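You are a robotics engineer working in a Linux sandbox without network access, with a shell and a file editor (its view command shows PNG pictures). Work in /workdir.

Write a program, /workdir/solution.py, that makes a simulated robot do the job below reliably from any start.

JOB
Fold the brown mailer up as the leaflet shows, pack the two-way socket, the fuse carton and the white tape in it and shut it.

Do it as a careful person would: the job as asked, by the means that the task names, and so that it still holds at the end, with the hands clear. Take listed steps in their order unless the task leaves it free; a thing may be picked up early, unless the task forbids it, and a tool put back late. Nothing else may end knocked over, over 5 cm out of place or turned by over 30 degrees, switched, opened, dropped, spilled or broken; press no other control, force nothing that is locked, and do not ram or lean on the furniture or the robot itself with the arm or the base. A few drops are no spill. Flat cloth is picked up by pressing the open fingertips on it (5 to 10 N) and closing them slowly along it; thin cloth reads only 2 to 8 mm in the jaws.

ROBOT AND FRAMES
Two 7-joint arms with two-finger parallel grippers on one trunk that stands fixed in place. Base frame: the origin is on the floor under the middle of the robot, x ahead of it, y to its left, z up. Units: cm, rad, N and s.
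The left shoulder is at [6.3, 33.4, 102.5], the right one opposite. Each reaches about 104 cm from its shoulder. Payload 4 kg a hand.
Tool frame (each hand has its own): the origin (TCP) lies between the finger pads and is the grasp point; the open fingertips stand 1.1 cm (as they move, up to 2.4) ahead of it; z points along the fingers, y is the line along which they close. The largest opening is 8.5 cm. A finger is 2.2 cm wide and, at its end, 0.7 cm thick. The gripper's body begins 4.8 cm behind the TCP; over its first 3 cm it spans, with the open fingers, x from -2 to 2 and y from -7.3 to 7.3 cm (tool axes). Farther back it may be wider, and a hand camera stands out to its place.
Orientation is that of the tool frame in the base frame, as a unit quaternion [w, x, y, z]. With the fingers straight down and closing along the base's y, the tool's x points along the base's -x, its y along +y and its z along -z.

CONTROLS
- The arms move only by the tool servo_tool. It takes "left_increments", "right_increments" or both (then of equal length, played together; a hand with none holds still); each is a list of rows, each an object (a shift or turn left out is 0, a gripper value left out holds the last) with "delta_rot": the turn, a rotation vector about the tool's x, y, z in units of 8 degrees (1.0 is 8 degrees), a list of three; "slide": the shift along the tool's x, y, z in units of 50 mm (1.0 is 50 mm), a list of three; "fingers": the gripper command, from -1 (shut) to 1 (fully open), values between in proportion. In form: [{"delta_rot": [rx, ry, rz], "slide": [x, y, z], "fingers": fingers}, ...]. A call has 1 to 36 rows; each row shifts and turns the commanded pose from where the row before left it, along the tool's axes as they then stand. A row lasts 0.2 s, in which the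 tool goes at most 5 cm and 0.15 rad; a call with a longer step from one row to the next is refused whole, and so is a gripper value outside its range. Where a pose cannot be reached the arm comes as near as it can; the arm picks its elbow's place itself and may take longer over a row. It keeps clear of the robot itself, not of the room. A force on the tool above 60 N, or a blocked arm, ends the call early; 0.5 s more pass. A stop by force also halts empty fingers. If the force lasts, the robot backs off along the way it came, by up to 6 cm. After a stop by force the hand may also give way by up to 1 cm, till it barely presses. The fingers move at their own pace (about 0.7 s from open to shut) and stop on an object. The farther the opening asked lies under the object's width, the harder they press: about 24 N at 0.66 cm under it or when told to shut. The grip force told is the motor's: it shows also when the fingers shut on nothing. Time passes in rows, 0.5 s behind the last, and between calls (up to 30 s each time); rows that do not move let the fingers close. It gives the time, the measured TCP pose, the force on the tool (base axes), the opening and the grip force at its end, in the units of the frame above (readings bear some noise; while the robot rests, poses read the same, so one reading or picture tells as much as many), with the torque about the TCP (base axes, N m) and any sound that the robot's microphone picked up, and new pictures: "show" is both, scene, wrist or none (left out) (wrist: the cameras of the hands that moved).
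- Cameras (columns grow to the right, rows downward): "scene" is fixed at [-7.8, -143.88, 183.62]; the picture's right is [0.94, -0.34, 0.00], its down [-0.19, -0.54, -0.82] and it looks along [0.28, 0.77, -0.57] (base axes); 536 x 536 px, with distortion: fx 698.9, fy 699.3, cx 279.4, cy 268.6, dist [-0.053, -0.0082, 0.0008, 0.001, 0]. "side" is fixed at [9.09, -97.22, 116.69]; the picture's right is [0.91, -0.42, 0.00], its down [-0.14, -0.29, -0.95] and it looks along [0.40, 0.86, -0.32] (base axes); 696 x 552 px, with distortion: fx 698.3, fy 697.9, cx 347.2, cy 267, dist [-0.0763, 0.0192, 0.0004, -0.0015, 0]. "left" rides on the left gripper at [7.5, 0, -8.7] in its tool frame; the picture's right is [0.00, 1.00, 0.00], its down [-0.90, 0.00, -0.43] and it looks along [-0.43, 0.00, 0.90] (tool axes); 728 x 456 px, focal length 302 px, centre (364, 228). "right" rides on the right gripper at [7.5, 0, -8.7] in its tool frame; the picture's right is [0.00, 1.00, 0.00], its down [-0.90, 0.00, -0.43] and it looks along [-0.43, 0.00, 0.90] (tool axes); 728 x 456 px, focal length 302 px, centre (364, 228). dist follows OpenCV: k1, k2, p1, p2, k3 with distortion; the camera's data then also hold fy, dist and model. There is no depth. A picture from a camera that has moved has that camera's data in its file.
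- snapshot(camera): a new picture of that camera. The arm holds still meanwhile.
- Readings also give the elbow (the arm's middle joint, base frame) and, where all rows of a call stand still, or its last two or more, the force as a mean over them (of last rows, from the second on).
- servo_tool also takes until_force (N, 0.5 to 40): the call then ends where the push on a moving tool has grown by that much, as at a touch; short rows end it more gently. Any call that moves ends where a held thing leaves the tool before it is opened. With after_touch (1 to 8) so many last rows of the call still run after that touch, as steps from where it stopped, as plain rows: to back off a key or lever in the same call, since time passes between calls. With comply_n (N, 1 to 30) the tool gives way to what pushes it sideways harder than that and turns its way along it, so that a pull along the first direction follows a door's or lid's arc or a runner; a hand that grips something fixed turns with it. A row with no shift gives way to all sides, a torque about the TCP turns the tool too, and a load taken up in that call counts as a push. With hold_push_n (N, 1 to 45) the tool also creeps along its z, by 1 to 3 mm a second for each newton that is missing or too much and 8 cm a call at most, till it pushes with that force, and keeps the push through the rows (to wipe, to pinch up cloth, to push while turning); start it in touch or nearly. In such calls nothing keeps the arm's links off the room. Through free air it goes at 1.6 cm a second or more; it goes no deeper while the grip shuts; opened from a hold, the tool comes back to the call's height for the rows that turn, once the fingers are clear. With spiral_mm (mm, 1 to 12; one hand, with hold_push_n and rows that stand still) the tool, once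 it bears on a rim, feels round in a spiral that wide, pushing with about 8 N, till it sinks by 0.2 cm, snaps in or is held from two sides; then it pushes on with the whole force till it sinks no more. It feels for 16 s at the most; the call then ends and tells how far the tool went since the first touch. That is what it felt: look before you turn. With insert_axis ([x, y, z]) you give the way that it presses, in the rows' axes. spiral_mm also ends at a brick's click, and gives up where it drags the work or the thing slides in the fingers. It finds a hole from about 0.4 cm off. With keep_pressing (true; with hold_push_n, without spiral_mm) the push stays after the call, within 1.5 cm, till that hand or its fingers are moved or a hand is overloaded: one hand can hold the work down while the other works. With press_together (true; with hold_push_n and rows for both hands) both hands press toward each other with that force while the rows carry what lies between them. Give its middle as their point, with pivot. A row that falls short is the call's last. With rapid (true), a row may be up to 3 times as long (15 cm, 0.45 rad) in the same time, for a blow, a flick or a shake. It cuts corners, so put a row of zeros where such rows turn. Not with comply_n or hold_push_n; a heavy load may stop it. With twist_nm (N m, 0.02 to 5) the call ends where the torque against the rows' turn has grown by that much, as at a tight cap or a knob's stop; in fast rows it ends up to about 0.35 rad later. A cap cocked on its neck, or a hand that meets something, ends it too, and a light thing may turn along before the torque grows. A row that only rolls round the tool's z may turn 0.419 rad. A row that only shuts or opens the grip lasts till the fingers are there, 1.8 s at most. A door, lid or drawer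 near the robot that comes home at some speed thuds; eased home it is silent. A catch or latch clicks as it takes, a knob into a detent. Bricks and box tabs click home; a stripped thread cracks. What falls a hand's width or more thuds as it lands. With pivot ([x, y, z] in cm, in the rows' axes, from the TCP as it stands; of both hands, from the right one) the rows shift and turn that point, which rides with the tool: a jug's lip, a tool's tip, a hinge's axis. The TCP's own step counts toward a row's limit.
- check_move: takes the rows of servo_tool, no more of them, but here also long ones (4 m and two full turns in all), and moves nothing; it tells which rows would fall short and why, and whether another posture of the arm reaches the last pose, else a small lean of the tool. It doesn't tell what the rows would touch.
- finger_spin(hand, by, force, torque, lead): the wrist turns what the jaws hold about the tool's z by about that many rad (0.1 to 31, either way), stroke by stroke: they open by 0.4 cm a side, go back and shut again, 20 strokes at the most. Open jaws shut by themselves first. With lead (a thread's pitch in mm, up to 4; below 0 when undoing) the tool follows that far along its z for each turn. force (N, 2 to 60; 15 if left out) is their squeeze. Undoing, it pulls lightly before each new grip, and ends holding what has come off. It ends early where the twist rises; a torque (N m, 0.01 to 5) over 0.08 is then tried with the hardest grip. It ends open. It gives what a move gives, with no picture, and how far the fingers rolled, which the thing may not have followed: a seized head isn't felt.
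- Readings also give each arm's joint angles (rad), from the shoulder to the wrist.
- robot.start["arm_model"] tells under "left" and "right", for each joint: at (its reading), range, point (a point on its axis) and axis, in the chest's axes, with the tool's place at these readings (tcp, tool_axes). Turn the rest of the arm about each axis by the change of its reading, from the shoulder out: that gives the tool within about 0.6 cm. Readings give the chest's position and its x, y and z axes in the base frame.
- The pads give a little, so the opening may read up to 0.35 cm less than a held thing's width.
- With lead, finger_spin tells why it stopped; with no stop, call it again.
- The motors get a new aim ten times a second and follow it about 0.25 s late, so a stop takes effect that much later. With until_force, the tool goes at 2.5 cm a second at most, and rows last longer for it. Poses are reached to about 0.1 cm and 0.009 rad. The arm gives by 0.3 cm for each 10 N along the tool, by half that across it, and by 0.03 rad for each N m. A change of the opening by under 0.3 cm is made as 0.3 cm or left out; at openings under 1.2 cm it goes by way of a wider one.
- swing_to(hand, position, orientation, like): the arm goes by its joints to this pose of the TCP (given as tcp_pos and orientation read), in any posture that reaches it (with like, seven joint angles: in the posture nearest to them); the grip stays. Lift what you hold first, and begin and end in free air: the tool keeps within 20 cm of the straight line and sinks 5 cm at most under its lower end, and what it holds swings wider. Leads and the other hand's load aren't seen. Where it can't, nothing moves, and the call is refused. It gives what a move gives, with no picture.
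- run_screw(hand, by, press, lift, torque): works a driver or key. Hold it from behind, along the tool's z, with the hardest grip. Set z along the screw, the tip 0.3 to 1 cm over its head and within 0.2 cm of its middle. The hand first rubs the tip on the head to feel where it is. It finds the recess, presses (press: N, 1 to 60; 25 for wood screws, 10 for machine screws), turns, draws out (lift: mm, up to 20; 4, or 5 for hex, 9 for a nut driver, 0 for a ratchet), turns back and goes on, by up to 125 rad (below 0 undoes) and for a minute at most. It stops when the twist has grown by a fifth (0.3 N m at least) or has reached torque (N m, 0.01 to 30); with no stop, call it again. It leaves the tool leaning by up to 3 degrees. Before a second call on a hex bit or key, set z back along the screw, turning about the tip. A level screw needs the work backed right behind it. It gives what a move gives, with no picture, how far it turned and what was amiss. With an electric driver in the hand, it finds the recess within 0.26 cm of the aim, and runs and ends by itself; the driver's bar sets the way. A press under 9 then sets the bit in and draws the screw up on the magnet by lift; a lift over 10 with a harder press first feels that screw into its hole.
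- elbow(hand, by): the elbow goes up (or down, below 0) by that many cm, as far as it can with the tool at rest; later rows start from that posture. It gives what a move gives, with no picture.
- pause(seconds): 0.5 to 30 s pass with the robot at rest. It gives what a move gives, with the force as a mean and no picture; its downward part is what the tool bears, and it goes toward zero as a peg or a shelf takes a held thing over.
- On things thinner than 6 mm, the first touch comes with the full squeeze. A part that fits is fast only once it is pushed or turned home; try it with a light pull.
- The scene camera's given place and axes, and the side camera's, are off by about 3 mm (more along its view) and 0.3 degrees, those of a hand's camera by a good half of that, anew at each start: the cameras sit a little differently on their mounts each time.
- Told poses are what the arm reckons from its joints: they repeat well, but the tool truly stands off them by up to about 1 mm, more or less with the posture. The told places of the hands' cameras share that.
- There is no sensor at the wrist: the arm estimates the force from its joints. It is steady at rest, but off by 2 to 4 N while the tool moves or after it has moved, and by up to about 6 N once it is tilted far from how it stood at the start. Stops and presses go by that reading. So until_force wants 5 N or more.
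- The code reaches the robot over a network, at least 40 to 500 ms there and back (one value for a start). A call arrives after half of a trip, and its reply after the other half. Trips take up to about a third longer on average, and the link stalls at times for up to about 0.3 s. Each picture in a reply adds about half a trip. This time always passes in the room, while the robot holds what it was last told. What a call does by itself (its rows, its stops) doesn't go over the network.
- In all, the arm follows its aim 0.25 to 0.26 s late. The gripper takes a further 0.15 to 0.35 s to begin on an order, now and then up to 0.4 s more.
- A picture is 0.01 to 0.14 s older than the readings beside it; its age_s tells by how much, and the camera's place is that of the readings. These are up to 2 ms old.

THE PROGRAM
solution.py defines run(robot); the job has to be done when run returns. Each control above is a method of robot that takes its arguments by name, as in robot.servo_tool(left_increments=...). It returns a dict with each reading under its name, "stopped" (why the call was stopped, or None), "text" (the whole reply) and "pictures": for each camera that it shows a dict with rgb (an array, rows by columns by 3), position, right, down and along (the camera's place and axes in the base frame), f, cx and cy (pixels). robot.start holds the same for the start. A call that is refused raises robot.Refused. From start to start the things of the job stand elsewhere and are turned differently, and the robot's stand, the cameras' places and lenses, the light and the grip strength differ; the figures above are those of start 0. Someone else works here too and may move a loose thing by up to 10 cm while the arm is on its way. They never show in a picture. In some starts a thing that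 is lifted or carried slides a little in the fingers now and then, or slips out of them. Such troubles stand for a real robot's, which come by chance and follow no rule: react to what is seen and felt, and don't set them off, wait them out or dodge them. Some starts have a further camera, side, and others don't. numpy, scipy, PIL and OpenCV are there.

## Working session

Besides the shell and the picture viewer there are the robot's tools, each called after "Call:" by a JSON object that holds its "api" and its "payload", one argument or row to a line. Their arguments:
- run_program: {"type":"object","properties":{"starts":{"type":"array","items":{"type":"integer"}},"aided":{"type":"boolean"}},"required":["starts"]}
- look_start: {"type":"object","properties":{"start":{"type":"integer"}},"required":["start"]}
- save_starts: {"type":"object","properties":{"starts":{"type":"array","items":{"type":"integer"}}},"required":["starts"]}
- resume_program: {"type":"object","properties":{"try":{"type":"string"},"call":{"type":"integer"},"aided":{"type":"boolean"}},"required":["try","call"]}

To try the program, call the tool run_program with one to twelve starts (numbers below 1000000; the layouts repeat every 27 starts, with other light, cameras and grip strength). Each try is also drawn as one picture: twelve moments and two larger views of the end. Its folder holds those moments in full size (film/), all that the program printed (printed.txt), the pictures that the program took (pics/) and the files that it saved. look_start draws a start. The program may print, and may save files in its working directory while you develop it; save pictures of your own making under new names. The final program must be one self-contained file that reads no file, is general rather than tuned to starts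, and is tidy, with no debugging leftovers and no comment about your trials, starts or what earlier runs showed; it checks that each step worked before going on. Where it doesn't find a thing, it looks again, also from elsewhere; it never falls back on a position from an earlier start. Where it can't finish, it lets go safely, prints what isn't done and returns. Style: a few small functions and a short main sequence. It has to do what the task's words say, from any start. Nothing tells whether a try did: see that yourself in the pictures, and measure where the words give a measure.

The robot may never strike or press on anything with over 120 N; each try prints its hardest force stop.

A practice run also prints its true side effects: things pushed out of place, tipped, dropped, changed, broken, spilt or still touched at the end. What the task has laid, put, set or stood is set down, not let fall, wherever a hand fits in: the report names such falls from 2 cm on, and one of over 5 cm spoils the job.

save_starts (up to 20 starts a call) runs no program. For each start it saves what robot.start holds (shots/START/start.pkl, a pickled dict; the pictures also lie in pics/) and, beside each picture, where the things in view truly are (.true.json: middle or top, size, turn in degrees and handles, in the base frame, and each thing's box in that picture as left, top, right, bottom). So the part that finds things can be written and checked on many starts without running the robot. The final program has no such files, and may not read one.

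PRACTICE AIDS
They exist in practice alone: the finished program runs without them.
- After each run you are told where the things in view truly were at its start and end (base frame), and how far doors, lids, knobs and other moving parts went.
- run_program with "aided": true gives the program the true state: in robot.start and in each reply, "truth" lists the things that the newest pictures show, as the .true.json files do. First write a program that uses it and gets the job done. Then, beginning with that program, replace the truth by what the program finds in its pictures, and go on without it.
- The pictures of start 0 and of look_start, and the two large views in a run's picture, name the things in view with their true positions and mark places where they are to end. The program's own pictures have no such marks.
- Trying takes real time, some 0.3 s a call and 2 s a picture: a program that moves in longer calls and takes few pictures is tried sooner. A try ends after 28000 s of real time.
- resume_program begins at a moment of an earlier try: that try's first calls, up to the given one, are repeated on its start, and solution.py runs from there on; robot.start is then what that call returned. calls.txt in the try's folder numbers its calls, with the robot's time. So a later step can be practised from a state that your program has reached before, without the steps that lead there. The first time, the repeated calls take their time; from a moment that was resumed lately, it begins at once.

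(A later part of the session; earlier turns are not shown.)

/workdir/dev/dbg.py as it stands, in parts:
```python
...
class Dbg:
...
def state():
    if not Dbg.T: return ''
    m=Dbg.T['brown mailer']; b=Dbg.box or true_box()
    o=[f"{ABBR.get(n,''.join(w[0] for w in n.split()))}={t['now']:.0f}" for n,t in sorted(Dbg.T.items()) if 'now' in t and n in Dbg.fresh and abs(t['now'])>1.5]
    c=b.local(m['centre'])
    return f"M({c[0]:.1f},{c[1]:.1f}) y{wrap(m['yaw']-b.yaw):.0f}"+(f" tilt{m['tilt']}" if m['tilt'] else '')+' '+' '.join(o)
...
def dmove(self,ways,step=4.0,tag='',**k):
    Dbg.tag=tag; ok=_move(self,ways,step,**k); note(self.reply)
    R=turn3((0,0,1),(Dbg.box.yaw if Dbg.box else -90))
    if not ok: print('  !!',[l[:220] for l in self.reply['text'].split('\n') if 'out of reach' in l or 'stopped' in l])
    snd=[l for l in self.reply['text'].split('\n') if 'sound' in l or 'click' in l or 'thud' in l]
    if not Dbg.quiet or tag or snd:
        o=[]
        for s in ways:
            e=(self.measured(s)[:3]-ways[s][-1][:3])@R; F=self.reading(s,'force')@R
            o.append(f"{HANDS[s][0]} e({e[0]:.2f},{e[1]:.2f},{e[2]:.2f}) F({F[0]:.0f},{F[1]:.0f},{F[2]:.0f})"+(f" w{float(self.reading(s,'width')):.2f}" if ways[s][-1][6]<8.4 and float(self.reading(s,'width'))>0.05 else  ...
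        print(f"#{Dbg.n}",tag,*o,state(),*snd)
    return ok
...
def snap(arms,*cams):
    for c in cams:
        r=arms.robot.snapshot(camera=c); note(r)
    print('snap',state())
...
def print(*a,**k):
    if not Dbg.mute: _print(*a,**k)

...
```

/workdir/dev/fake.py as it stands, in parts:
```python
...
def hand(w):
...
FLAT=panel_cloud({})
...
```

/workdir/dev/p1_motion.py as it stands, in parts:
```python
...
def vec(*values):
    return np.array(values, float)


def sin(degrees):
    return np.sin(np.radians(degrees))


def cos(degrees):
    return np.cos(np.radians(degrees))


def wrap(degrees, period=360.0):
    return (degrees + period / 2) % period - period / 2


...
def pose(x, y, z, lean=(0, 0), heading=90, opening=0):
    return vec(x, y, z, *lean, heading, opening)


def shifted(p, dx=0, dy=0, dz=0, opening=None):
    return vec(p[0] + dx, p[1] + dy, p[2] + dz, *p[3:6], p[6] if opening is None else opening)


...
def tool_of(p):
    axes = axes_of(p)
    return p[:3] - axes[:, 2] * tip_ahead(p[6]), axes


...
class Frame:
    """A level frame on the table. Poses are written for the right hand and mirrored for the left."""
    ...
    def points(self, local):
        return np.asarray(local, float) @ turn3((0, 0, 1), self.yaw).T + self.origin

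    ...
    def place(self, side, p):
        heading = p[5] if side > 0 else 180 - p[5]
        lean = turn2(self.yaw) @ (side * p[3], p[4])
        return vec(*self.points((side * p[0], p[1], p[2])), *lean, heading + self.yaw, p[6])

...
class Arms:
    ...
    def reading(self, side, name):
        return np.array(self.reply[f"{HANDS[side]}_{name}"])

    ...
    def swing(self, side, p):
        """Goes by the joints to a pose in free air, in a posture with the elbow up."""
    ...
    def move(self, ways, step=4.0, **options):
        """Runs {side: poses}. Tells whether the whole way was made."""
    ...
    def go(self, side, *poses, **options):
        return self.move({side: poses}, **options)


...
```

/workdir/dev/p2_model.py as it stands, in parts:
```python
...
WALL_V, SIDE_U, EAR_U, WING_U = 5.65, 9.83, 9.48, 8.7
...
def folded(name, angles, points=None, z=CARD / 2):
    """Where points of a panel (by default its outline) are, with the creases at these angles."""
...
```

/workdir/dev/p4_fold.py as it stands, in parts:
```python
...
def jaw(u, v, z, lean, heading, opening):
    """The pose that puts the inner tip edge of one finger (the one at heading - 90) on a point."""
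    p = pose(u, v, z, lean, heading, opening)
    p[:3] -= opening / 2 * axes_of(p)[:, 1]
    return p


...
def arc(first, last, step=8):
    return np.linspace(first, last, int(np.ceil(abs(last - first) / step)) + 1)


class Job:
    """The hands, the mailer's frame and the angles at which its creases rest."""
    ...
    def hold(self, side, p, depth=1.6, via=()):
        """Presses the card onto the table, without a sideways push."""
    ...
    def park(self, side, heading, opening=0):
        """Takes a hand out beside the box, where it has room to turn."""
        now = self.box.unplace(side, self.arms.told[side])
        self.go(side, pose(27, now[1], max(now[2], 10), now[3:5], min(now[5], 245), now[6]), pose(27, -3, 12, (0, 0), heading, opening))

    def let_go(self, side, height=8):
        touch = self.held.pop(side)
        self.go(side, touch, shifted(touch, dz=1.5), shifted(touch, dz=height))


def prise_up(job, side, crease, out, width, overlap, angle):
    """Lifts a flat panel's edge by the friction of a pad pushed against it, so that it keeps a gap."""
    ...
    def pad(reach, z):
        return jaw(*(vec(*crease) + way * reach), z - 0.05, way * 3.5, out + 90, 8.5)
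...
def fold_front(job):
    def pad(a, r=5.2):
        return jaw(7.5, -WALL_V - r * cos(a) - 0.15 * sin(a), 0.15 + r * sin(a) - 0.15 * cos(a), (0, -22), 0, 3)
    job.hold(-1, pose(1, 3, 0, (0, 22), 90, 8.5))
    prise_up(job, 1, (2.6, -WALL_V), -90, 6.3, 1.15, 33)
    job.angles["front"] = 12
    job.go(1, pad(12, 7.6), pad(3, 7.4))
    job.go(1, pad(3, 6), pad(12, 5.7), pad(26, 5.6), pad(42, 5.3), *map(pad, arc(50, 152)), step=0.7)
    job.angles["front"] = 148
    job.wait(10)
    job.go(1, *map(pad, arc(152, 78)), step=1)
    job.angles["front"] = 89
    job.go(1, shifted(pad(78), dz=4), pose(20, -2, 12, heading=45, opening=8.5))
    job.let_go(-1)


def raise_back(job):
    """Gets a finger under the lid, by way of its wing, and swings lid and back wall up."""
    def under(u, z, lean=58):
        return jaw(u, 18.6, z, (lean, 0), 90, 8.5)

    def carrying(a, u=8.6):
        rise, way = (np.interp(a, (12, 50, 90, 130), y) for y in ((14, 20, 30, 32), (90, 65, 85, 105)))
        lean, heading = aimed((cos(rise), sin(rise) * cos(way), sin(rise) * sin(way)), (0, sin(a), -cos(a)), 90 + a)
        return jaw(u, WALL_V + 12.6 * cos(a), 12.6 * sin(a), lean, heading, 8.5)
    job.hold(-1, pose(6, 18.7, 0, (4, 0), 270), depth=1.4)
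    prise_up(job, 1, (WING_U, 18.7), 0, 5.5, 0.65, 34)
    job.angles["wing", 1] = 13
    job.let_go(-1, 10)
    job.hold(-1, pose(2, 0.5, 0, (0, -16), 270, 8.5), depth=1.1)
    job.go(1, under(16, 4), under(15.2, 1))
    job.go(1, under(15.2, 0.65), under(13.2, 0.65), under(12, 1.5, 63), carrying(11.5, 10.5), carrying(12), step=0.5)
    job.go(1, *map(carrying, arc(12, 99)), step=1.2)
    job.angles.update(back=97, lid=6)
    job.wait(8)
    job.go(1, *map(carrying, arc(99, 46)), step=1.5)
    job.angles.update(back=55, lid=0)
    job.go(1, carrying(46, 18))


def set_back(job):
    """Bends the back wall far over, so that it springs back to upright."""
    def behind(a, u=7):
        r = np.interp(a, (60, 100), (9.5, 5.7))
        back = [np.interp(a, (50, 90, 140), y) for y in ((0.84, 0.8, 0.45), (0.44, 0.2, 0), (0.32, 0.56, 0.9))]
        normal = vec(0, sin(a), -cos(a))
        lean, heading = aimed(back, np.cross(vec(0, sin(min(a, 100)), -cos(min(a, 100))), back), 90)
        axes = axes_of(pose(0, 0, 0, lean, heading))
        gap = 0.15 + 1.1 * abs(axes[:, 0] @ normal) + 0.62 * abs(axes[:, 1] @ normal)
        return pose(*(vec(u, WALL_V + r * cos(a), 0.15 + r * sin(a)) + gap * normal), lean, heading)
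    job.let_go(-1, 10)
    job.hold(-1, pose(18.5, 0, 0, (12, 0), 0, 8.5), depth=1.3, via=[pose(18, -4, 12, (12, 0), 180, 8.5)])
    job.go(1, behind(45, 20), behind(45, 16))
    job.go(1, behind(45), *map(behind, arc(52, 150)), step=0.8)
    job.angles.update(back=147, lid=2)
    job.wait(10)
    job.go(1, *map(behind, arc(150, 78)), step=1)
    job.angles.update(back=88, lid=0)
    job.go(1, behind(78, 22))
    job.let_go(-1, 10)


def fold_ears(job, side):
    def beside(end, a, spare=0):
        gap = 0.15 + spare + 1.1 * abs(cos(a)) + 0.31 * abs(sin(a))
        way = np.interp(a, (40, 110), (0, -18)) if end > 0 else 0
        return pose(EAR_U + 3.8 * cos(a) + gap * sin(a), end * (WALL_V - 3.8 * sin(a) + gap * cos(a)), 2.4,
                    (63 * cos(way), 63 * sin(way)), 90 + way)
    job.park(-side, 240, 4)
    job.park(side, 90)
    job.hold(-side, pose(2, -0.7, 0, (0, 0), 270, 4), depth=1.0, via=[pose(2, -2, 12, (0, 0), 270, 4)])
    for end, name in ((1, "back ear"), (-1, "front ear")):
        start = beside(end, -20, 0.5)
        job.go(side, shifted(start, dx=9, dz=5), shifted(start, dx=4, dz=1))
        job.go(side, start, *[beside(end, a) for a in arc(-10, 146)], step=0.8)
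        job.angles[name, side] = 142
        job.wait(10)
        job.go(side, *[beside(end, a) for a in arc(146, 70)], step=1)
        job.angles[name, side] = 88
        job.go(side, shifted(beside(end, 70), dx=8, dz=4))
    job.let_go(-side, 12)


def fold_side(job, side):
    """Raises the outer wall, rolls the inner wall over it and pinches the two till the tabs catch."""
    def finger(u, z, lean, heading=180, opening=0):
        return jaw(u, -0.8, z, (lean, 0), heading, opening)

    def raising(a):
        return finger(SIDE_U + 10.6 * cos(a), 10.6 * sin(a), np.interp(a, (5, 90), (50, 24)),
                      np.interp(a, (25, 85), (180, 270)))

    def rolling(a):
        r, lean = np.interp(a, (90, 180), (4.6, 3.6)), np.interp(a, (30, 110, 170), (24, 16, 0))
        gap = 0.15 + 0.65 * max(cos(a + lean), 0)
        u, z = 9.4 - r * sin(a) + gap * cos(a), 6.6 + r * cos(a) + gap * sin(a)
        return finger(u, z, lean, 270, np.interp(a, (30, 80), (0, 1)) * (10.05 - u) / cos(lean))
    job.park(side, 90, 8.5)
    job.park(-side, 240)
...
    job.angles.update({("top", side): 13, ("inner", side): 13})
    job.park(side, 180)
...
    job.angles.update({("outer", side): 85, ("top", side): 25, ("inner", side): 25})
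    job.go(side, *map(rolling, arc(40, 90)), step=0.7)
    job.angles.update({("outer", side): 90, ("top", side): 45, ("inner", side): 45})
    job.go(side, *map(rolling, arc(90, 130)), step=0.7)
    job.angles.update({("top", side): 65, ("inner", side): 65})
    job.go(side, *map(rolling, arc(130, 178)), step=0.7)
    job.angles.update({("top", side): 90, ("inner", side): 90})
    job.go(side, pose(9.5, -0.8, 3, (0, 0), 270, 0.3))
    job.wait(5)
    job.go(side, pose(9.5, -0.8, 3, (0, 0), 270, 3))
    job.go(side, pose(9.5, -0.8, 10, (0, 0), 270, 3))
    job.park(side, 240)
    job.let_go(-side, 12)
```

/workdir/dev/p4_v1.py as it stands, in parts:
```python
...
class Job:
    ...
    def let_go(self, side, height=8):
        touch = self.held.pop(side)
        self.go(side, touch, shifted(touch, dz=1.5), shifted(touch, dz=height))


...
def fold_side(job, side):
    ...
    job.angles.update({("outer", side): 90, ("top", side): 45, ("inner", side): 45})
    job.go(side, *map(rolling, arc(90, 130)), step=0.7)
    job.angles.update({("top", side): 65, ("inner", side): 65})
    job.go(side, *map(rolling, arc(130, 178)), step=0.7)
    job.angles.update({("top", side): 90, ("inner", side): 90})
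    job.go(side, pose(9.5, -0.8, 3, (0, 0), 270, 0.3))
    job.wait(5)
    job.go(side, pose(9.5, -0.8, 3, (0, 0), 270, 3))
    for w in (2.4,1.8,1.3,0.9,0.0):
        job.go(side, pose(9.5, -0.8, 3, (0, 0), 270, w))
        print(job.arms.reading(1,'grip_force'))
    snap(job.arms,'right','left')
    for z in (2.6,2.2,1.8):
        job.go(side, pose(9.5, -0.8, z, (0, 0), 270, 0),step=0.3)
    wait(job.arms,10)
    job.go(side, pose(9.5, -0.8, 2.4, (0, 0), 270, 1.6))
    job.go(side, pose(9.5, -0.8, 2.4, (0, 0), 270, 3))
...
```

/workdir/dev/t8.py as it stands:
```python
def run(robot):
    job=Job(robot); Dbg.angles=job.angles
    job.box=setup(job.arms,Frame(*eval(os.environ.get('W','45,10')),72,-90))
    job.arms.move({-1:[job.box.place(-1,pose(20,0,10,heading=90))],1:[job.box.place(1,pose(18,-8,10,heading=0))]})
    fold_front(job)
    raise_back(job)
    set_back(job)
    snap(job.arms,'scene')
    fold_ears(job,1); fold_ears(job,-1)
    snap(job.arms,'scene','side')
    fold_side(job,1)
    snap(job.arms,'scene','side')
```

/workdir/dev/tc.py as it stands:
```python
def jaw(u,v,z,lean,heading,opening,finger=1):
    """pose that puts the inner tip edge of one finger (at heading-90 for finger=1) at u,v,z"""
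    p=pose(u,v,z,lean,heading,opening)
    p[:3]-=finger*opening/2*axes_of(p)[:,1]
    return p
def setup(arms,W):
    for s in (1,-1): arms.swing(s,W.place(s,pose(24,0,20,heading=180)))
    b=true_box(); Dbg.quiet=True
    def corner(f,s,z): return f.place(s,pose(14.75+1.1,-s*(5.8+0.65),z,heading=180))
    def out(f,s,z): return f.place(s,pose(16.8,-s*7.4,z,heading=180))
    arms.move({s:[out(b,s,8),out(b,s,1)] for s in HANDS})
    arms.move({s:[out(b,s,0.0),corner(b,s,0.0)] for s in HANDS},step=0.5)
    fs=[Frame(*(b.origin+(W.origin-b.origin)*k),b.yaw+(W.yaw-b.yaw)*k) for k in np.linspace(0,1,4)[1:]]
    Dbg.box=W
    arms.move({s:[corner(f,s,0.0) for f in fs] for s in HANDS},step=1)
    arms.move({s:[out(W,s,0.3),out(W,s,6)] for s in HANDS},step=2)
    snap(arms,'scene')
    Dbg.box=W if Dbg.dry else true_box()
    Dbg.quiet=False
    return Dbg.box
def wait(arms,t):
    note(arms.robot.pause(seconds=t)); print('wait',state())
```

Call:
{"api": "resume_program", "payload": {
  "try": "026_start1",
  "call": 107,
  "aided": true
}}

```text
start 1: the program ran to its end; ended at 441 s after 17 calls; force stops 0; side effects: order box is still touched; order box right inner is still touched; picture: runs/027_start1/film.png
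truly, at the start (base frame, cm): brown mailer middle [47.3, 12.1, 72.2], turned -94.0 degrees; two-way socket middle [40.6, -16.3, 73.0], turned 0.0 degrees; brown mailer inside top [47.7, 12.0, 72.3], turned -94.0 degrees; fuse carton middle [57.7, -16.8, 72.9], turned 133.0 degrees; white tape middle [58.2, 37.5, 72.9], turned 35.0 degrees; brown mailer left inner wall middle [48.5, 31.9, 72.2], turned to -0.0 degrees (shut 90.0, open 0.0); brown mailer left wall top middle [48.3, 28.5, 72.2], turned to -0.0 degrees (shut 90.0, open 0.0); brown mailer left outer wall middle [48.1, 25.0, 72.2], turned to 0.0 degrees (shut 90.0, open 0.0); brown mailer left back ear middle [56.7, 23.5, 72.2], turned to -0.0 degrees (shut 90.0, open 0.0); brown mailer right inner wall middle [46.1, -7.8, 72.2], turned to -0.0 degrees (shut 90.0, open 0.0); brown mailer left front ear middle [39.4, 24.6, 72.2], turned to -0.0 degrees (shut 90.0, open 0.0); brown mailer right wall top middle [46.3, -4.4, 72.2], turned to -0.0 degrees (shut 90.0, open 0.0); brown mailer right outer wall middle [46.5, -0.9, 72.2], turned to 0.0 degrees (shut 90.0, open 0.0); brown mailer left lid wing middle [65.4, 22.0, 72.2], turned to -0.0 degrees (shut 90.0, open 0.0); brown mailer right front ear middle [37.9, 0.6, 72.2], turned to -0.0 degrees (shut 90.0, open 0.0); brown mailer right back ear middle [55.2, -0.5, 72.2], turned to -0.0 degrees (shut 90.0, open 0.0)
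truly, at the end (base frame, cm): brown mailer middle [45.0, 10.1, 72.1], turned -90.0 degrees; two-way socket middle [40.2, -17.7, 73.0], turned -8.0 degrees; brown mailer inside top [45.4, 10.1, 72.3], turned -90.0 degrees; fuse carton middle [57.4, -13.1, 72.9], turned 129.0 degrees; white tape middle [58.2, 37.5, 72.9], turned 35.0 degrees; brown mailer right inner wall middle [45.1, 1.6, 75.9], turned to 113.0 degrees (shut 90.0, open 0.0); brown mailer right outer wall middle [45.1, 0.2, 75.3], turned to 89.6 degrees (shut 90.0, open 0.0); brown mailer right wall top middle [45.1, 0.5, 78.7], turned to 51.8 degrees (shut 90.0, open 0.0); brown mailer right front ear middle [41.5, 0.6, 75.5], turned to 89.4 degrees (shut 90.0, open 0.0); brown mailer right back ear middle [48.7, 0.6, 75.5], turned to 89.4 degrees (shut 90.0, open 0.0); brown mailer front wall middle [38.9, 10.1, 75.2], turned to 81.5 degrees (shut 90.0, open 0.0); brown mailer left front ear middle [41.3, 19.8, 75.5], turned to 83.7 degrees (shut 90.0, open 0.0); brown mailer back wall middle [51.1, 10.1, 75.3], turned to 81.5 degrees (shut 90.0, open 0.0); brown mailer left back ear middle [48.6, 20.0, 75.5], turned to 80.9 degrees (shut 90.0, open 0.0); brown mailer left outer wall middle [45.0, 23.1, 72.2], turned to 0.1 degrees (shut 90.0, open 0.0); brown mailer right lid wing middle [51.8, -0.8, 83.9], turned to 15.5 degrees (shut 90.0, open 0.0)
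truly, parts that move: brown mailer left inner wall turns from 90 (shut) to 0 (open) degrees: -0 at the start, -0 to 0.8 on the way, 0.6 at the end; brown mailer left wall top turns from 90 (shut) to 0 (open) degrees: -0 at the start, -0.7 to -0 on the way, -0.6 at the end; brown mailer left outer wall turns from 90 (shut) to 0 (open) degrees: 0 at the start, 0 to 0.1 on the way, 0.1 at the end; brown mailer left back ear turns from 90 (shut) to 0 (open) degrees: -0 at the start, -18.4 to 137.5 on the way, 80.9 at the end; brown mailer right inner wall turns from 90 (shut) to 0 (open) degrees: -0 at the start, -0 to 125.2 on the way, 113 at the end; brown mailer left front ear turns from 90 (shut) to 0 (open) degrees: -0 at the start, -11.8 to 142.5 on the way, 83.7 at the end; brown mailer right wall top turns from 90 (shut) to 0 (open) degrees: -0 at the start, -0.3 to 61 on the way, 51.8 at the end; brown mailer right outer wall turns from 90 (shut) to 0 (open) degrees: 0 at the start, 0 to 94.8 on the way, 89.6 at the end
#108  r e(-0.43,-0.01,0.08) F(-5,3,1) w2.49 M(-0.1,0.0) y0 bw=79 fw=80 lbe=81 lfe=84 rbe=90 rfe=90 riw=125 rwing=16 row=90 rwt=34
3.2
#109  r e(-0.55,-0.04,-0.01) F(-5,3,1) w1.92 M(-0.1,0.0) y0 bw=79 fw=80 lbe=81 lfe=84 rbe=90 rfe=90 riw=124 rwing=16 row=90 rwt=38
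3.9
#110  r e(-0.38,-0.07,-0.01) F(-4,2,1) w1.56 M(-0.1,0.0) y0 bw=80 fw=80 lbe=81 lfe=84 rbe=90 rfe=90 riw=124 rwing=16 row=90 rwt=44
9.9
#111  r e(-0.14,-0.06,0.01) F(-3,1,0) w1.08 M(-0.1,0.0) y0 bw=80 fw=81 lbe=81 lfe=84 rbe=90 rfe=90 riw=122 rwing=16 row=90 rwt=54
11.1
#112  r e(-0.07,-0.04,0.02) F(-2,0,0) w0.91 M(-0.1,0.0) y0 bw=80 fw=81 lbe=81 lfe=84 rbe=90 rfe=90 riw=122 rwing=16 row=90 rwt=57
24.2
snap M(-0.1,0.0) y0 bw=81 fw=81 lbe=81 lfe=84 rbe=90 rfe=90 riw=122 rwing=16 row=90 rwt=58
#115  r e(-0.06,-0.04,0.41) F(-1,-2,7) w0.91 M(-0.1,0.0) y0 bw=81 fw=81 lbe=81 lfe=84 rbe=90 rfe=90 riw=121 rwing=16 row=90 rwt=59
#116  r e(-0.06,-0.03,0.81) F(1,-3,14) w0.91 M(-0.1,0.0) y0 bw=81 fw=81 lbe=81 lfe=84 rbe=90 rfe=90 riw=120 rwing=16 row=90 rwt=59
#117  r e(-0.06,-0.03,1.20) F(3,-5,22) w0.91 M(-0.1,0.0) y0 bw=81 fw=81 lbe=81 lfe=84 rbe=90 rfe=90 riw=120 rwing=16 row=90 rwt=60
wait M(-0.1,0.0) y0 bw=82 fw=82 lbe=81 lfe=84 rbe=90 rfe=90 riw=119 rwing=16 row=90 rwt=61
#119  r e(-0.06,0.03,-0.01) F(-2,2,1) w1.63 M(-0.1,0.0) y0 bw=82 fw=82 lbe=81 lfe=84 rbe=90 rfe=90 riw=118 rwing=16 row=90 rwt=56
#120  r e(-0.02,-0.02,0.00) F(-1,1,2) w3.08 M(-0.1,0.0) y0 bw=82 fw=82 lbe=81 lfe=84 rbe=89 rfe=89 riw=113 rwing=16 row=90 rwt=52
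snap M(-0.1,0.0) y0 bw=82 fw=82 lbe=81 lfe=84 rbe=89 rfe=89 riw=113 rwing=16 row=90 rwt=52
snap M(-0.1,0.0) y0 bw=82 fw=82 lbe=81 lfe=84 rbe=89 rfe=89 riw=113 rwing=16 row=90 rwt=52
```

```bash
cd /workdir && cat > dev/srch.py <<'E'
import sys; sys.path.insert(0,'/workdir/dev')
from fake import *
import itertools
def cloud(p,sub=1):
    t,A=S.tool_of(p); P,N=hand(p[6]); return (P@A.T+t)[::sub],N[::sub]
def obstacles(angles,names): return cKDTree(np.vstack([S.folded(n,angles,FLAT[n]) for n in names]))
def left(p): return S.vec(*p[:5],180-p[5],p[6])
E
cat > /tmp/s1.py <<'E'
import sys; sys.path.insert(0,'/workdir/dev')
from srch import *
ang={'front':90,'back':90,('wing',1):15,('front ear',-1):90,('back ear',-1):90,('outer',-1):90,('top',-1):90,('inner',-1):90}
O=obstacles(ang,['front','back','lid','tuck',('wing',1),('wing',-1),('outer',-1),('top',-1),('inner',-1)])
As=[]
for v,l in itertools.product((-3.3,-2.5,-1.5,-0.5,0.4),(0,-10,-20,-30)):
    P,N=cloud(S.pose(9.5,v,3.3,(0,l),270,1),2); d=O.query(P)[0].min()-0.15
    if d>0.5: As.append((v,l,d,cKDTree(P)))
res=[]
for v,lu,lv,h in itertools.product((-4,-3,0.5,1.5,2.5,3.3),(-15,-30,-45,-60),(0,-8,-16,-30,-45),(180,210,240,270,300)):
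    if np.hypot(lu,lv)>66: continue
    P,N=cloud(left(S.pose(9.4,v,7.1,(lu,lv),h,0)),5); d=O.query(P,distance_upper_bound=2)[0].min()-0.15
    if d<0.6: continue
    for a in As:
        e=a[3].query(P,distance_upper_bound=2.5)[0].min()
        res.append((round(min(d,e,a[2]),2),a[:2],(v,lu,lv,h),round(d,1),round(e,1),round(a[2],1)))
res.sort(reverse=True)
for r in res[:25]: print(r)
E
time python3 /tmp/s1.py
```

```text
(np.float64(0.95), (0.4, -30), (2.5, -45, -8, 270), np.float64(0.9), np.float64(1.1), np.float64(1.6))
(np.float64(0.94), (0.4, -30), (3.3, -60, -16, 270), np.float64(0.9), np.float64(1.3), np.float64(1.6))
(np.float64(0.85), (-0.5, -20), (3.3, -60, -16, 270), np.float64(0.9), np.float64(0.9), np.float64(1.7))
(np.float64(0.81), (0.4, -30), (2.5, -60, -8, 270), np.float64(0.8), np.float64(1.0), np.float64(1.6))
(np.float64(0.81), (-0.5, -20), (2.5, -60, -8, 270), np.float64(0.8), np.float64(1.0), np.float64(1.7))
(np.float64(0.79), (-0.5, -30), (3.3, -60, -16, 270), np.float64(0.9), np.float64(1.7), np.float64(0.8))
(np.float64(0.79), (-0.5, -30), (2.5, -45, -8, 270), np.float64(0.9), np.float64(1.3), np.float64(0.8))
(np.float64(0.79), (-0.5, -30), (2.5, -60, -8, 270), np.float64(0.8), np.float64(1.8), np.float64(0.8))
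(np.float64(0.79), (-0.5, -30), (2.5, -60, -16, 270), np.float64(1.7), np.float64(1.4), np.float64(0.8))
(np.float64(0.79), (-0.5, -30), (1.5, -45, -8, 270), np.float64(inf), np.float64(1.0), np.float64(0.8))
(np.float64(0.79), (-0.5, -30), (1.5, -60, -8, 270), np.float64(1.8), np.float64(0.9), np.float64(0.8))
(np.float64(0.72), (-1.5, -20), (3.3, -60, -16, 270), np.float64(0.9), np.float64(1.6), np.float64(0.7))
(np.float64(0.72), (-1.5, -20), (2.5, -45, -8, 270), np.float64(0.9), np.float64(1.1), np.float64(0.7))
(np.float64(0.72), (-1.5, -20), (2.5, -60, -8, 270), np.float64(0.8), np.float64(2.0), np.float64(0.7))
(np.float64(0.72), (-1.5, -20), (2.5, -60, -16, 270), np.float64(1.7), np.float64(1.0), np.float64(0.7))
(np.float64(0.72), (-1.5, -20), (1.5, -60, -8, 270), np.float64(1.8), np.float64(1.0), np.float64(0.7))
(np.float64(0.72), (-1.5, -20), (1.5, -60, -8, 240), np.float64(0.7), np.float64(0.8), np.float64(0.7))
(np.float64(0.69), (-3.3, 0), (2.5, -60, -16, 240), np.float64(1.1), np.float64(0.8), np.float64(0.7))
(np.float64(0.63), (0.4, -30), (3.3, -45, -16, 270), np.float64(0.9), np.float64(0.6), np.float64(1.6))
(np.float64(0.61), (-0.5, -30), (3.3, -45, -16, 270), np.float64(0.9), np.float64(0.6), np.float64(0.8))
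(np.float64(0.61), (-0.5, -30), (2.5, -45, -16, 270), np.float64(1.7), np.float64(0.6), np.float64(0.8))
(np.float64(0.58), (-0.5, -30), (2.5, -60, -16, 240), np.float64(1.1), np.float64(0.6), np.float64(0.8))
(np.float64(0.55), (-1.5, -20), (2.5, -60, -16, 240), np.float64(1.1), np.float64(0.6), np.float64(0.7))
(np.float64(0.55), (-3.3, 0), (1.5, -60, -8, 240), np.float64(0.7), np.float64(0.6), np.float64(0.7))
(np.float64(0.53), (0.4, -30), (2.5, -60, -16, 270), np.float64(1.7), np.float64(0.5), np.float64(1.6))
real	0m28.149s
user	0m27.975s
sys	0m0.171s
```

```bash
cd /workdir && python3 - <<'E'
s=open('dev/p4_v1.py').read()
i=s.index("    for w in (2.4,1.8")
s=s[:i]+'''    job.go(side, pose(9.5, -0.5, 3.3, (0, -25), 270, 3))
    job.go(side, pose(9.5, -0.5, 3.3, (0, -25), 270, 1.2))
    job.let_go(-1,10)
    B=lambda u,z: pose(-u,2.2,z,(46,-10),270)
    job.go(-1, B(0,11), B(10.1,8.2))
    snap(job.arms,'side','left')
    for z in (7.3,6.9,6.5,6.1,5.7,5.3):
        job.go(-1, B(10.1,z),step=0.3)
    wait(job.arms,5)
    job.go(-1, B(10.1,8.2), B(0,11))
    job.go(side, pose(9.5, -0.5, 3.3, (0, -25), 270, 3))
    snap(job.arms,'side','left')
'''
open('dev/p4_v1.py','w').write(s)
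E
R="'026_start1',107" dev/mk p1_motion.py p2_model.py p4_v1.py dbg.py tc.py t8.py && python3 dev/fake.py 1 | tail -16
```

```text
#104  HANDS:1.7(l.driv-/r.fing+) r/rfrontear:0.2(pad-) r/rbackear:0.3(pad-) r/router:0.1(pad-) r/rtop:-0.0(pad+) r/rinner:-0.1(fing+) l/lfrontear:0.9(coup+) 
#105  r/rfrontear:-0.1(pad-) r/rbackear:0.0(pad-) r/router:-0.1(pad-) r/rtop:-0.1(pad-) r/rinner:-0.1(pad+) l/lfrontear:0.9(coup+) 
#107  HANDS:2.1(l.driv-/r.coup+) r/rfrontear:0.6(pad-) r/rbackear:0.6(pad-) r/router:0.4(pad-) r/rtop:0.4(pad+) r/rinner:0.4(pad+) l/lfrontear:0.9(coup+) 
#108  HANDS:2.1(l.driv-/r.coup+) r/router:1.0(pad-) r/rtop:1.0(pad+) r/rinner:1.0(pad+) l/lfrontear:0.9(coup+) 
#109  r/rfrontear:0.3(pad-) r/rbackear:0.3(pad-) r/router:0.1(pad-) r/rtop:0.1(pad+) r/rinner:0.1(pad+) l/lfrontear:0.9(coup+) 
#110  HANDS:1.4(l.driv-/r.coup+) r/rfrontear:0.3(pad-) r/rbackear:0.3(pad-) r/router:0.1(pad-) r/rtop:0.1(pad+) r/rinner:0.1(pad+) 
#111  r/rfrontear:0.3(pad-) r/rbackear:0.3(pad-) r/router:0.1(pad-) r/rtop:0.1(pad+) r/rinner:0.1(pad+) HANDS:0.7(l.cam/r.base) l/router:0.9(pad+) l/rtop:0.9(pad+) {'l': 'j7=2.95'}
#114  HANDS:0.4(l.base/r.base) r/rfrontear:0.3(pad-) r/rbackear:0.3(pad-) r/router:0.1(pad-) r/rtop:0.1(pad+) r/rinner:0.1(pad+) l/router:0.1(pad+) l/rtop:0.1(pad+) l/rinner:0.3(fing+) l/rbackear:0.6(pad+) 
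#115  HANDS:0.3(l.base/r.base) r/rfrontear:0.3(pad-) r/rbackear:0.3(pad-) r/router:0.1(pad-) r/rtop:0.1(pad+) r/rinner:0.1(pad+) l/rbackear:0.2(pad+) l/router:-0.1(pad+) l/rtop:-0.1(pad+) l/rinner:-0.0(fing+) 
#116  HANDS:0.1(l.base/r.base) r/rfrontear:0.3(pad-) r/rbackear:0.3(pad-) r/router:0.1(pad-) r/rtop:0.1(pad+) r/rinner:0.1(pad+) l/rbackear:-0.1(pad+) l/router:-0.1(pad+) l/rtop:-0.1(pad+) l/rinner:-0.1(pad+) 
#117  HANDS:0.1(l.base/r.base) r/rfrontear:0.3(pad-) r/rbackear:0.3(pad-) r/router:0.1(pad-) r/rtop:0.1(pad+) r/rinner:0.1(pad+) l/rbackear:-0.1(pad+) l/router:-0.1(pad+) l/rtop:-0.1(pad+) l/rinner:-0.1(fing+) 
#118  HANDS:0.1(l.base/r.base) r/rfrontear:0.3(pad-) r/rbackear:0.3(pad-) r/router:0.1(pad-) r/rtop:0.1(pad+) r/rinner:0.1(pad+) l/rbackear:-0.1(pad+) l/router:-0.1(pad-) l/rtop:-0.1(pad+) l/rinner:-0.1(fing+) 
#119  HANDS:0.0(l.base/r.base) r/rfrontear:0.3(pad-) r/rbackear:0.3(pad-) r/router:0.1(pad-) r/rtop:0.1(pad+) r/rinner:0.1(pad+) l/rbackear:-0.1(pad+) l/router:-0.1(fing-) l/rtop:-0.1(fing-) l/rinner:-0.1(pad+) 
#121  HANDS:0.7(l.cam/r.base) r/rfrontear:0.3(pad-) r/rbackear:0.3(pad-) r/router:0.1(pad-) r/rtop:0.1(pad+) r/rinner:0.1(pad+) l/router:0.9(pad+) l/rtop:0.9(pad+) {'l': 'j7=2.97'}
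#122  r/router:1.0(pad-) r/rtop:1.0(pad+) r/rinner:1.0(pad+) 
time 378.0 calls 126
```

```bash
cd /workdir && sed -i 's/(0, -25), 270/(0, -28), 270/g; s/pose(9.5, -0.5, 3.3/pose(9.5, -0.2, 3.3/g; s/pose(-u,2.2,z,(46,-10),270)/pose(-u,2.8,z,(57,-10),265)/; s/B(10.1,/B(9.75,/g; s/B(0,11)/B(2,11)/g' dev/p4_v1.py && R="'026_start1',107" dev/mk p1_motion.py p2_model.py p4_v1.py dbg.py tc.py t8.py && python3 dev/fake.py 1 | tail -12 | sed 's/r\/r[a-z]*:[-0-9.]*(pad.) //g'
```

```text
#109  l/lfrontear:0.9(coup+) 
#110  HANDS:1.4(l.driv-/r.coup+) 
#111  HANDS:1.8(l.knuck+/r.knuck+) l/router:1.0(pad+) l/rtop:1.0(fing+) l/rinner:1.0(fing+) {'l': 'j7=3.01'}
#114  HANDS:1.5(l.knuck+/r.fing+) l/rbackear:0.4(pad+) l/router:0.2(pad+) l/rtop:0.1(pad+) l/rinner:0.2(pad+) {'l': 'j7=3.02'}
#115  HANDS:1.3(l.knuck+/r.fing+) l/rbackear:0.1(pad+) l/router:-0.0(pad+) l/rtop:-0.1(pad+) l/rinner:-0.1(pad+) {'l': 'j7=3.02'}
#116  HANDS:1.2(l.knuck+/r.fing+) l/rbackear:-0.1(pad+) l/router:-0.1(pad+) l/rtop:-0.1(pad+) l/rinner:-0.1(pad+) {'l': 'j7=3.02'}
#117  HANDS:1.1(l.knuck-/r.knuck+) l/rbackear:-0.1(pad+) l/router:-0.1(pad-) l/rtop:-0.1(pad+) l/rinner:-0.1(pad+) {'l': 'j7=3.03'}
#118  HANDS:0.9(l.knuck-/r.knuck+) l/rbackear:-0.1(pad+) l/router:-0.1(pad-) l/rtop:-0.1(pad-) l/rinner:-0.1(pad+) {'l': 'j7=3.03'}
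#119  HANDS:0.9(l.knuck-/r.knuck+) l/rbackear:-0.1(pad+) l/router:-0.1(pad-) l/rtop:-0.1(pad-) l/rinner:-0.1(pad+) {'l': 'j7=3.04'}
#121  HANDS:1.8(l.knuck+/r.knuck+) l/router:1.0(pad+) l/rtop:1.0(fing+) l/rinner:1.0(fing+) {'l': 'j7=3.04'}
#122  
time 378.4 calls 126
```

```bash
cd /workdir && sed -i 's/(57,-10),265/(57,-10),257/' dev/p4_v1.py && R="'026_start1',107" dev/mk p1_motion.py p2_model.py p4_v1.py dbg.py tc.py t8.py && python3 dev/fake.py 1 | tail -10 | sed 's/r\/r[a-z]*:[-0-9.]*(pad.) //g' | cut -c1-150
```

```text
#111  HANDS:1.3(l.cam/r.base) l/rtop:1.0(pad+) l/rinner:1.0(pad+) {'l': 'j7=2.94'}
#114  HANDS:1.2(l.cam/r.base) l/rbackear:0.4(pad+) l/router:0.2(pad+) l/rtop:0.1(pad+) l/rinner:0.1(pad+) 
#115  HANDS:1.2(l.cam/r.base) l/rbackear:0.1(pad+) l/router:-0.0(pad+) l/rtop:-0.1(pad+) l/rinner:-0.1(pad+) {'l': 'j7=2.94'}
#116  HANDS:1.1(l.knuck+/r.fing+) l/rbackear:-0.1(pad+) l/router:-0.1(pad+) l/rtop:-0.1(pad+) l/rinner:-0.1(pad+) {'l': 'j7=2.94'}
#117  HANDS:1.0(l.knuck+/r.fing+) l/rbackear:-0.1(pad+) l/router:-0.1(pad-) l/rtop:-0.1(pad+) l/rinner:-0.1(pad+) {'l': 'j7=2.95'}
#118  HANDS:0.9(l.knuck+/r.fing+) l/rbackear:-0.1(pad+) l/router:-0.1(pad-) l/rtop:-0.1(pad-) l/rinner:-0.1(pad+) {'l': 'j7=2.95'}
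#119  HANDS:0.9(l.knuck+/r.fing+) l/rbackear:-0.1(pad+) l/router:-0.1(fing-) l/rtop:-0.1(fing-) l/rinner:-0.1(fing-) {'l': 'j7=2.96'}
#121  HANDS:1.3(l.cam/r.base) l/rtop:1.0(pad+) l/rinner:1.0(pad+) {'l': 'j7=2.95'}
#122  
time 378.6 calls 126
```

Call:
{"api": "resume_program", "payload": {
  "try": "026_start1",
  "call": 107,
  "aided": true
}}

```text
start 1: the program ran to its end; ended at 444 s after 19 calls; force stops 0; side effects: order box right inner is still touched; picture: runs/028_start1/film.png
truly, at the start (base frame, cm): brown mailer middle [47.3, 12.1, 72.2], turned -94.0 degrees; two-way socket middle [40.6, -16.3, 73.0], turned 0.0 degrees; brown mailer inside top [47.7, 12.0, 72.3], turned -94.0 degrees; fuse carton middle [57.7, -16.8, 72.9], turned 133.0 degrees; white tape middle [58.2, 37.5, 72.9], turned 35.0 degrees; brown mailer left inner wall middle [48.5, 31.9, 72.2], turned to -0.0 degrees (shut 90.0, open 0.0); brown mailer left wall top middle [48.3, 28.5, 72.2], turned to -0.0 degrees (shut 90.0, open 0.0); brown mailer left outer wall middle [48.1, 25.0, 72.2], turned to 0.0 degrees (shut 90.0, open 0.0); brown mailer left back ear middle [56.7, 23.5, 72.2], turned to -0.0 degrees (shut 90.0, open 0.0); brown mailer right inner wall middle [46.1, -7.8, 72.2], turned to -0.0 degrees (shut 90.0, open 0.0); brown mailer left front ear middle [39.4, 24.6, 72.2], turned to -0.0 degrees (shut 90.0, open 0.0); brown mailer right wall top middle [46.3, -4.4, 72.2], turned to -0.0 degrees (shut 90.0, open 0.0); brown mailer right outer wall middle [46.5, -0.9, 72.2], turned to 0.0 degrees (shut 90.0, open 0.0); brown mailer left lid wing middle [65.4, 22.0, 72.2], turned to -0.0 degrees (shut 90.0, open 0.0); brown mailer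 right front ear middle [37.9, 0.6, 72.2], turned to -0.0 degrees (shut 90.0, open 0.0); brown mailer right back ear middle [55.2, -0.5, 72.2], turned to -0.0 degrees (shut 90.0, open 0.0)
truly, at the end (base frame, cm): brown mailer middle [45.1, 9.3, 72.1], turned -89.0 degrees; two-way socket middle [40.2, -17.7, 73.0], turned -8.0 degrees; brown mailer inside top [45.5, 9.3, 72.3], turned -89.0 degrees; fuse carton middle [57.4, -13.1, 72.9], turned 129.0 degrees; white tape middle [58.2, 37.5, 72.9], turned 35.0 degrees; brown mailer right inner wall middle [45.2, 1.3, 76.1], turned to 100.4 degrees (shut 90.0, open 0.0); brown mailer right wall top middle [45.2, -0.4, 78.7], turned to 53.4 degrees (shut 90.0, open 0.0); brown mailer right outer wall middle [45.2, -0.6, 75.3], turned to 88.4 degrees (shut 90.0, open 0.0); brown mailer right front ear middle [41.7, -0.3, 75.5], turned to 89.2 degrees (shut 90.0, open 0.0); brown mailer lid middle [52.2, 9.4, 83.8], turned to 0.6 degrees (shut 90.0, open 0.0); brown mailer right back ear middle [48.8, -0.2, 75.5], turned to 89.2 degrees (shut 90.0, open 0.0); brown mailer tuck flap middle [53.2, 9.4, 92.1], turned to 0.1 degrees (shut 90.0, open 0.0); brown mailer back wall middle [51.1, 9.4, 75.3], turned to 82.4 degrees (shut 90.0, open 0.0); brown mailer front wall middle [39.0, 9.2, 75.2], turned to 82.5 degrees (shut 90.0, open 0.0); brown mailer right lid wing middle [51.8, -1.5, 84.0], turned to 15.5 degrees (shut 90.0, open 0.0); brown mailer left lid wing middle [52.0, 20.4, 83.9], turned to 0.2 degrees (shut 90.0, open 0.0)
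truly, parts that move: brown mailer left inner wall turns from 90 (shut) to 0 (open) degrees: -0 at the start, -0 to -0 on the way, -0 at the end; brown mailer left wall top turns from 90 (shut) to 0 (open) degrees: -0 at the start, -0 to -0 on the way, -0 at the end; brown mailer left outer wall turns from 90 (shut) to 0 (open) degrees: 0 at the start, 0 to 0.1 on the way, 0.1 at the end; brown mailer left back ear turns from 90 (shut) to 0 (open) degrees: -0 at the start, -0 to 80.9 on the way, 80.9 at the end; brown mailer right inner wall turns from 90 (shut) to 0 (open) degrees: -0 at the start, -0 to 125.1 on the way, 100.4 at the end; brown mailer left front ear turns from 90 (shut) to 0 (open) degrees: -0 at the start, -0 to 83.7 on the way, 83.7 at the end; brown mailer right wall top turns from 90 (shut) to 0 (open) degrees: -0 at the start, -0 to 69.9 on the way, 53.4 at the end; brown mailer right outer wall turns from 90 (shut) to 0 (open) degrees: 0 at the start, 0 to 90.4 on the way, 88.4 at the end
#108  r e(-0.35,-0.09,0.02) F(-4,2,-1) w3.08 M(-0.1,0.0) y0 bw=79 fw=80 lbe=81 lfe=84 rbe=90 rfe=90 riw=125 rwing=16 row=90 rwt=33
#109  r e(-0.37,-0.12,0.03) F(-4,-1,0) w1.52 M(-0.1,0.0) y0 bw=80 fw=80 lbe=81 lfe=84 rbe=90 rfe=90 riw=123 rwing=16 row=90 rwt=46
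#110  l e(-0.07,0.01,0.03) F(-1,1,-0) M(0.2,-0.0) y1 fw=81 lbe=81 lfe=84 rbe=90 rfe=90 riw=122 rwing=16 row=90 rwt=50
#111  l e(-0.02,-0.02,0.01) F(-4,-1,3) M(0.2,-0.0) y1 bw=80 fw=81 lbe=81 rbe=90 rfe=90 riw=121 rwing=16 row=90 rwt=51
snap M(0.2,-0.0) y1 bw=80 fw=81 lbe=81 rbe=90 rfe=90 riw=121 rwing=16 row=90 rwt=51
#114  l e(-0.04,-0.00,0.05) F(-3,-0,3) M(0.1,-0.0) y1 bw=81 fw=81 lbe=81 rbe=90 rfe=90 riw=121 rwing=16 row=90 rwt=51
#115  l e(-0.01,0.02,0.35) F(-4,-1,9) M(0.1,-0.0) y1 bw=81 fw=81 lbe=81 rbe=90 rfe=90 riw=121 rwing=16 row=90 rwt=51
#116  l e(0.04,-0.02,0.67) F(-5,-1,17) M(0.1,-0.0) y1 bw=81 fw=81 lbe=81 rbe=90 rfe=90 riw=121 rwing=16 row=90 rwt=52
#117  l e(0.04,0.00,1.02) F(-6,-2,23) M(0.1,-0.0) y1 tilt1 bw=81 fw=81 lbe=81 rbe=90 rfe=90 riw=120 rwing=16 row=90 rwt=54
#118  l e(0.05,0.01,1.35) F(-6,-2,28) M(0.1,0.1) y0 tilt1 bw=81 fw=81 lbe=81 rbe=90 rfe=90 riw=116 rwing=16 row=90 rwt=60
#119  l e(0.08,0.02,1.70) F(-8,-4,35) M(0.1,0.1) y0 tilt1 bw=82 fw=82 lbe=81 rbe=90 rfe=90 riw=112 rwing=16 row=90 rwt=65
wait M(0.2,0.2) y0 tilt1 bw=82 fw=82 lbe=81 rbe=90 rfe=90 riw=108 rwing=16 row=90 rwt=70
#121  l e(0.03,-0.01,-0.01) F(-2,-0,3) M(0.0,0.1) y0 bw=82 fw=82 rbe=90 rfe=90 riw=112 rwing=16 row=90 rwt=65
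#122  r e(-0.00,0.03,0.05) F(-0,-0,1) w3.00 M(0.7,0.1) y1 bw=82 fw=82 rbe=89 rfe=89 riw=100 rwing=16 row=88 rwt=53
snap M(0.7,0.1) y1 bw=82 fw=82 rbe=89 rfe=89 riw=100 rwing=16 row=88 rwt=53
snap M(0.7,0.1) y1 bw=82 fw=82 rbe=89 rfe=89 riw=100 rwing=16 row=88 rwt=53
```

```bash
cd /workdir && python3 - <<'E'
s=open('dev/p4_fold.py').read()
s=s.replace("arc(50, 152)","arc(50, 164)").replace("arc(152, 78)","arc(164, 80)").replace('job.angles["front"] = 148','job.angles["front"] = 152')
s=s.replace("arc(52, 150)","arc(52, 163)").replace("arc(150, 78)","arc(163, 78)").replace("back=147, lid=2","back=149, lid=0")
i,j=s.index("def raise_back"),s.index("def fold_ears")
b=s[i:j].replace("(-1,","(S1,").replace("go(1,","go(-1,").replace("prise_up(job, 1,","prise_up(job, -1,").replace('["wing", 1]','["wing", -1]').replace("(S1,","(1,")
s=s[:i]+b+s[j:]
s=s.replace("""        touch = self.held.pop(side)
""","""        touch = self.held.pop(side)
        touch[6] = min(1.2 * touch[6], 8.5)
""")
s=s.replace("""    job.go(1, shifted(pad(78), dz=4), pose(20, -2, 12, heading=45, opening=8.5))
    job.let_go(-1)
""","""    job.go(1, shifted(pad(80), dz=4), pose(20, -2, 12, heading=45, opening=8.5))
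    job.let_go(-1)
    job.park(-1, 90, 8.5)
    job.park(1, 240)
""")
s=s.replace("job.hold(-1, pose(1, 3, 0, (0, 22), 90, 8.5))","job.hold(-1, pose(1, 3, 0, (0, 22), 90, 8.5), depth=1.3)")
i=s.index("def fold_side")
s=s[:i]+'''def fold_side(job, side):
    """Raises the outer wall, rolls the inner wall over it and pinches the two till the tabs catch."""
    def finger(u, z, lean, heading=180, opening=0):
        return jaw(u, -0.8, z, (lean, 0), heading, opening)

    def raising(a):
        r, lean = np.interp(a, (8, 80), (11.3, 10)), np.interp(a, (8, 80), (50, 30))
        return finger(SIDE_U + r * cos(a), r * sin(a), lean, np.interp(a, (20, 75), (180, 270)),
                      np.interp(a, (70, 100), (0, 5.4)))

    def rolling(a):
        top, r = np.interp(a, (65, 140), (20, 90)), np.interp(a, (65, 178), (2.8, 4.2))
        lean = np.interp(a, (65, 110, 170), (28, 16, 0))
        gap = 0.15 + 0.65 * max(cos(a + lean), 0)
        u = SIDE_U - 0.67 * sin(top) - r * sin(a) + gap * cos(a)
        z = 6.46 + 0.67 * cos(top) + r * cos(a) + gap * sin(a)
        return finger(u, z, lean, 270, (np.interp(a, (65, 90), (11.2, 10.0)) - u) / cos(lean))
    job.park(side, 90, 8.5)
    job.park(-side, 240)
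    job.hold(-side, pose(3.6, -0.8, 0, (0, 0), 270), depth=1.2, via=[pose(3.6, -2, 12, (0, 0), 270)])
    prise_up(job, side, (16.5, -0.8), 0, 6.45, 0.9, 56)
    job.angles.update({("top", side): 2, ("inner", side): 26})
    job.park(side, 180)
    job.go(side, finger(25, 4, 50), finger(24, 1, 50))
    job.go(side, finger(21.3, 1, 50), *map(raising, arc(8, 100)), step=1)
    job.angles.update({("outer", side): 80, ("top", side): 10, ("inner", side): 48})
    for a in (65, 85, 105, 125, 145, 160):
        job.go(side, *map(rolling, arc(a, min(a + 20, 178) if a != 145 else 160)), step=0.5)
        job.angles.update({("outer", side): 90, ("top", side): min(a, 90), ("inner", side): a + 20 - min(a, 90)})
    job.go(side, pose(9.5, -0.8, 2.2, (0, 0), 270, 0.0))
    job.wait(5)
    job.go(side, pose(9.5, -0.8, 2.2, (0, 0), 270, 3))
    job.go(side, pose(9.5, -0.8, 10, (0, 0), 270, 3))
    job.park(side, 240)
    job.let_go(-side, 12)
'''
open('dev/p4_fold.py','w').write(s)
open('dev/t8.py','w').write('''def devpark(arms,W,name,u,v):
    t=Dbg.T[name]; x,y,z=t['centre']; h=wrap(t['yaw'],180); h2=0
    g=lambda z,w: pose(x,y,72+z,heading=h,opening=w); X,Y,_=W.points((u,v,0)); p=lambda z,w: pose(X,Y,72+z,heading=h2,opening=w)
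    arms.swing(1,g(12,7))
    arms.go(1,g(12,7),g(0.3,7),g(0.3,2.5),g(0.3,2.5),g(0.3,2.5),g(0.3,2.5))
    arms.go(1,g(6,2.5),p(6,2.5),p(0.35,2.5),p(0.35,2.5),p(0.35,6),p(0.35,6),p(0.35,6),p(12,6))
def run(robot):
    job=Job(robot); Dbg.angles=job.angles; W=Frame(*eval(os.environ.get('W','44,0')),72,-90)
    Dbg.quiet=True
    job.arms.swing(-1,W.place(-1,pose(24,0,20,heading=180)))
    devpark(job.arms,W,'fuse carton',21,24); devpark(job.arms,W,'two-way socket',21,15)
    job.box=setup(job.arms,W)
    job.arms.move({-1:[job.box.place(-1,pose(20,0,10,heading=90))],1:[job.box.place(1,pose(18,-8,10,heading=0))]})
    fold_front(job)
    raise_back(job)
    set_back(job)
    snap(job.arms,'scene')
    fold_ears(job,1); fold_ears(job,-1)
    snap(job.arms,'scene','side')
    fold_side(job,1)
    snap(job.arms,'scene','side')
''')
s=open('dev/dbg.py').read()
s=s.replace("    if not Dbg.quiet or tag or snd:","    st=state(); new=[w for w in st.split() if w not in Dbg.last]; Dbg.last={w for w in Dbg.last if w.split('=')[0].split('(')[0].rstrip('-0123456789') not in [x.split('=')[0].split('(')[0].rstrip('-0123456789') for x in new]}|set(new)\n    big=max(np.linalg.norm(self.reading(s,'force')) for s in ways)>5\n    if (not Dbg.quiet and (new or big)) or tag or snd:").replace("*o,state(),*snd)","*o,*new,*snd)").replace("T={};","T={}; last=set();")
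open('dev/dbg.py','w').write(s)
E
dev/mk p1_motion.py p2_model.py p4_fold.py dbg.py tc.py t8.py && python3 dev/fake.py 1 | sed 's/[lr]\/[a-z]*:\(-0.[01]\|0.[0-4]\)(\(pad\|fing\).) //g; s/[lr]\/[a-z]*:\(1\.[0-9]\|0\.[89]\)([a-z+-]*) //g; s/HANDS:\(1\.[2-9]\|2\..\)([^)]*)//' | awk 'NF>1'
```

```text
#25  r/rfrontear:0.7(pad+) HANDS:0.6(l.coup+/r.fing-) 
#27  HANDS:0.6(l.coup+/r.fing-) r/rfrontear:0.7(pad+) 
#45  l/table:0.5(coup-) 
#46  l/table:0.6(coup-) 
#104  r/rwing:0.0(cam) 
#106  r/rwing:0.5(cam) 
#109  {'r': 'j7=3.01'}
#110  r/rfrontear:0.5(pad-) {'r': 'j7=2.96'}
#111  l/rinner:0.3(driv-)  
#112   r/rtop:0.5(pad-) 
#113   r/rtop:0.5(pad-) 
#118   r/rbackear:0.5(pad-) 
time 407.1000000000001 calls 123
```

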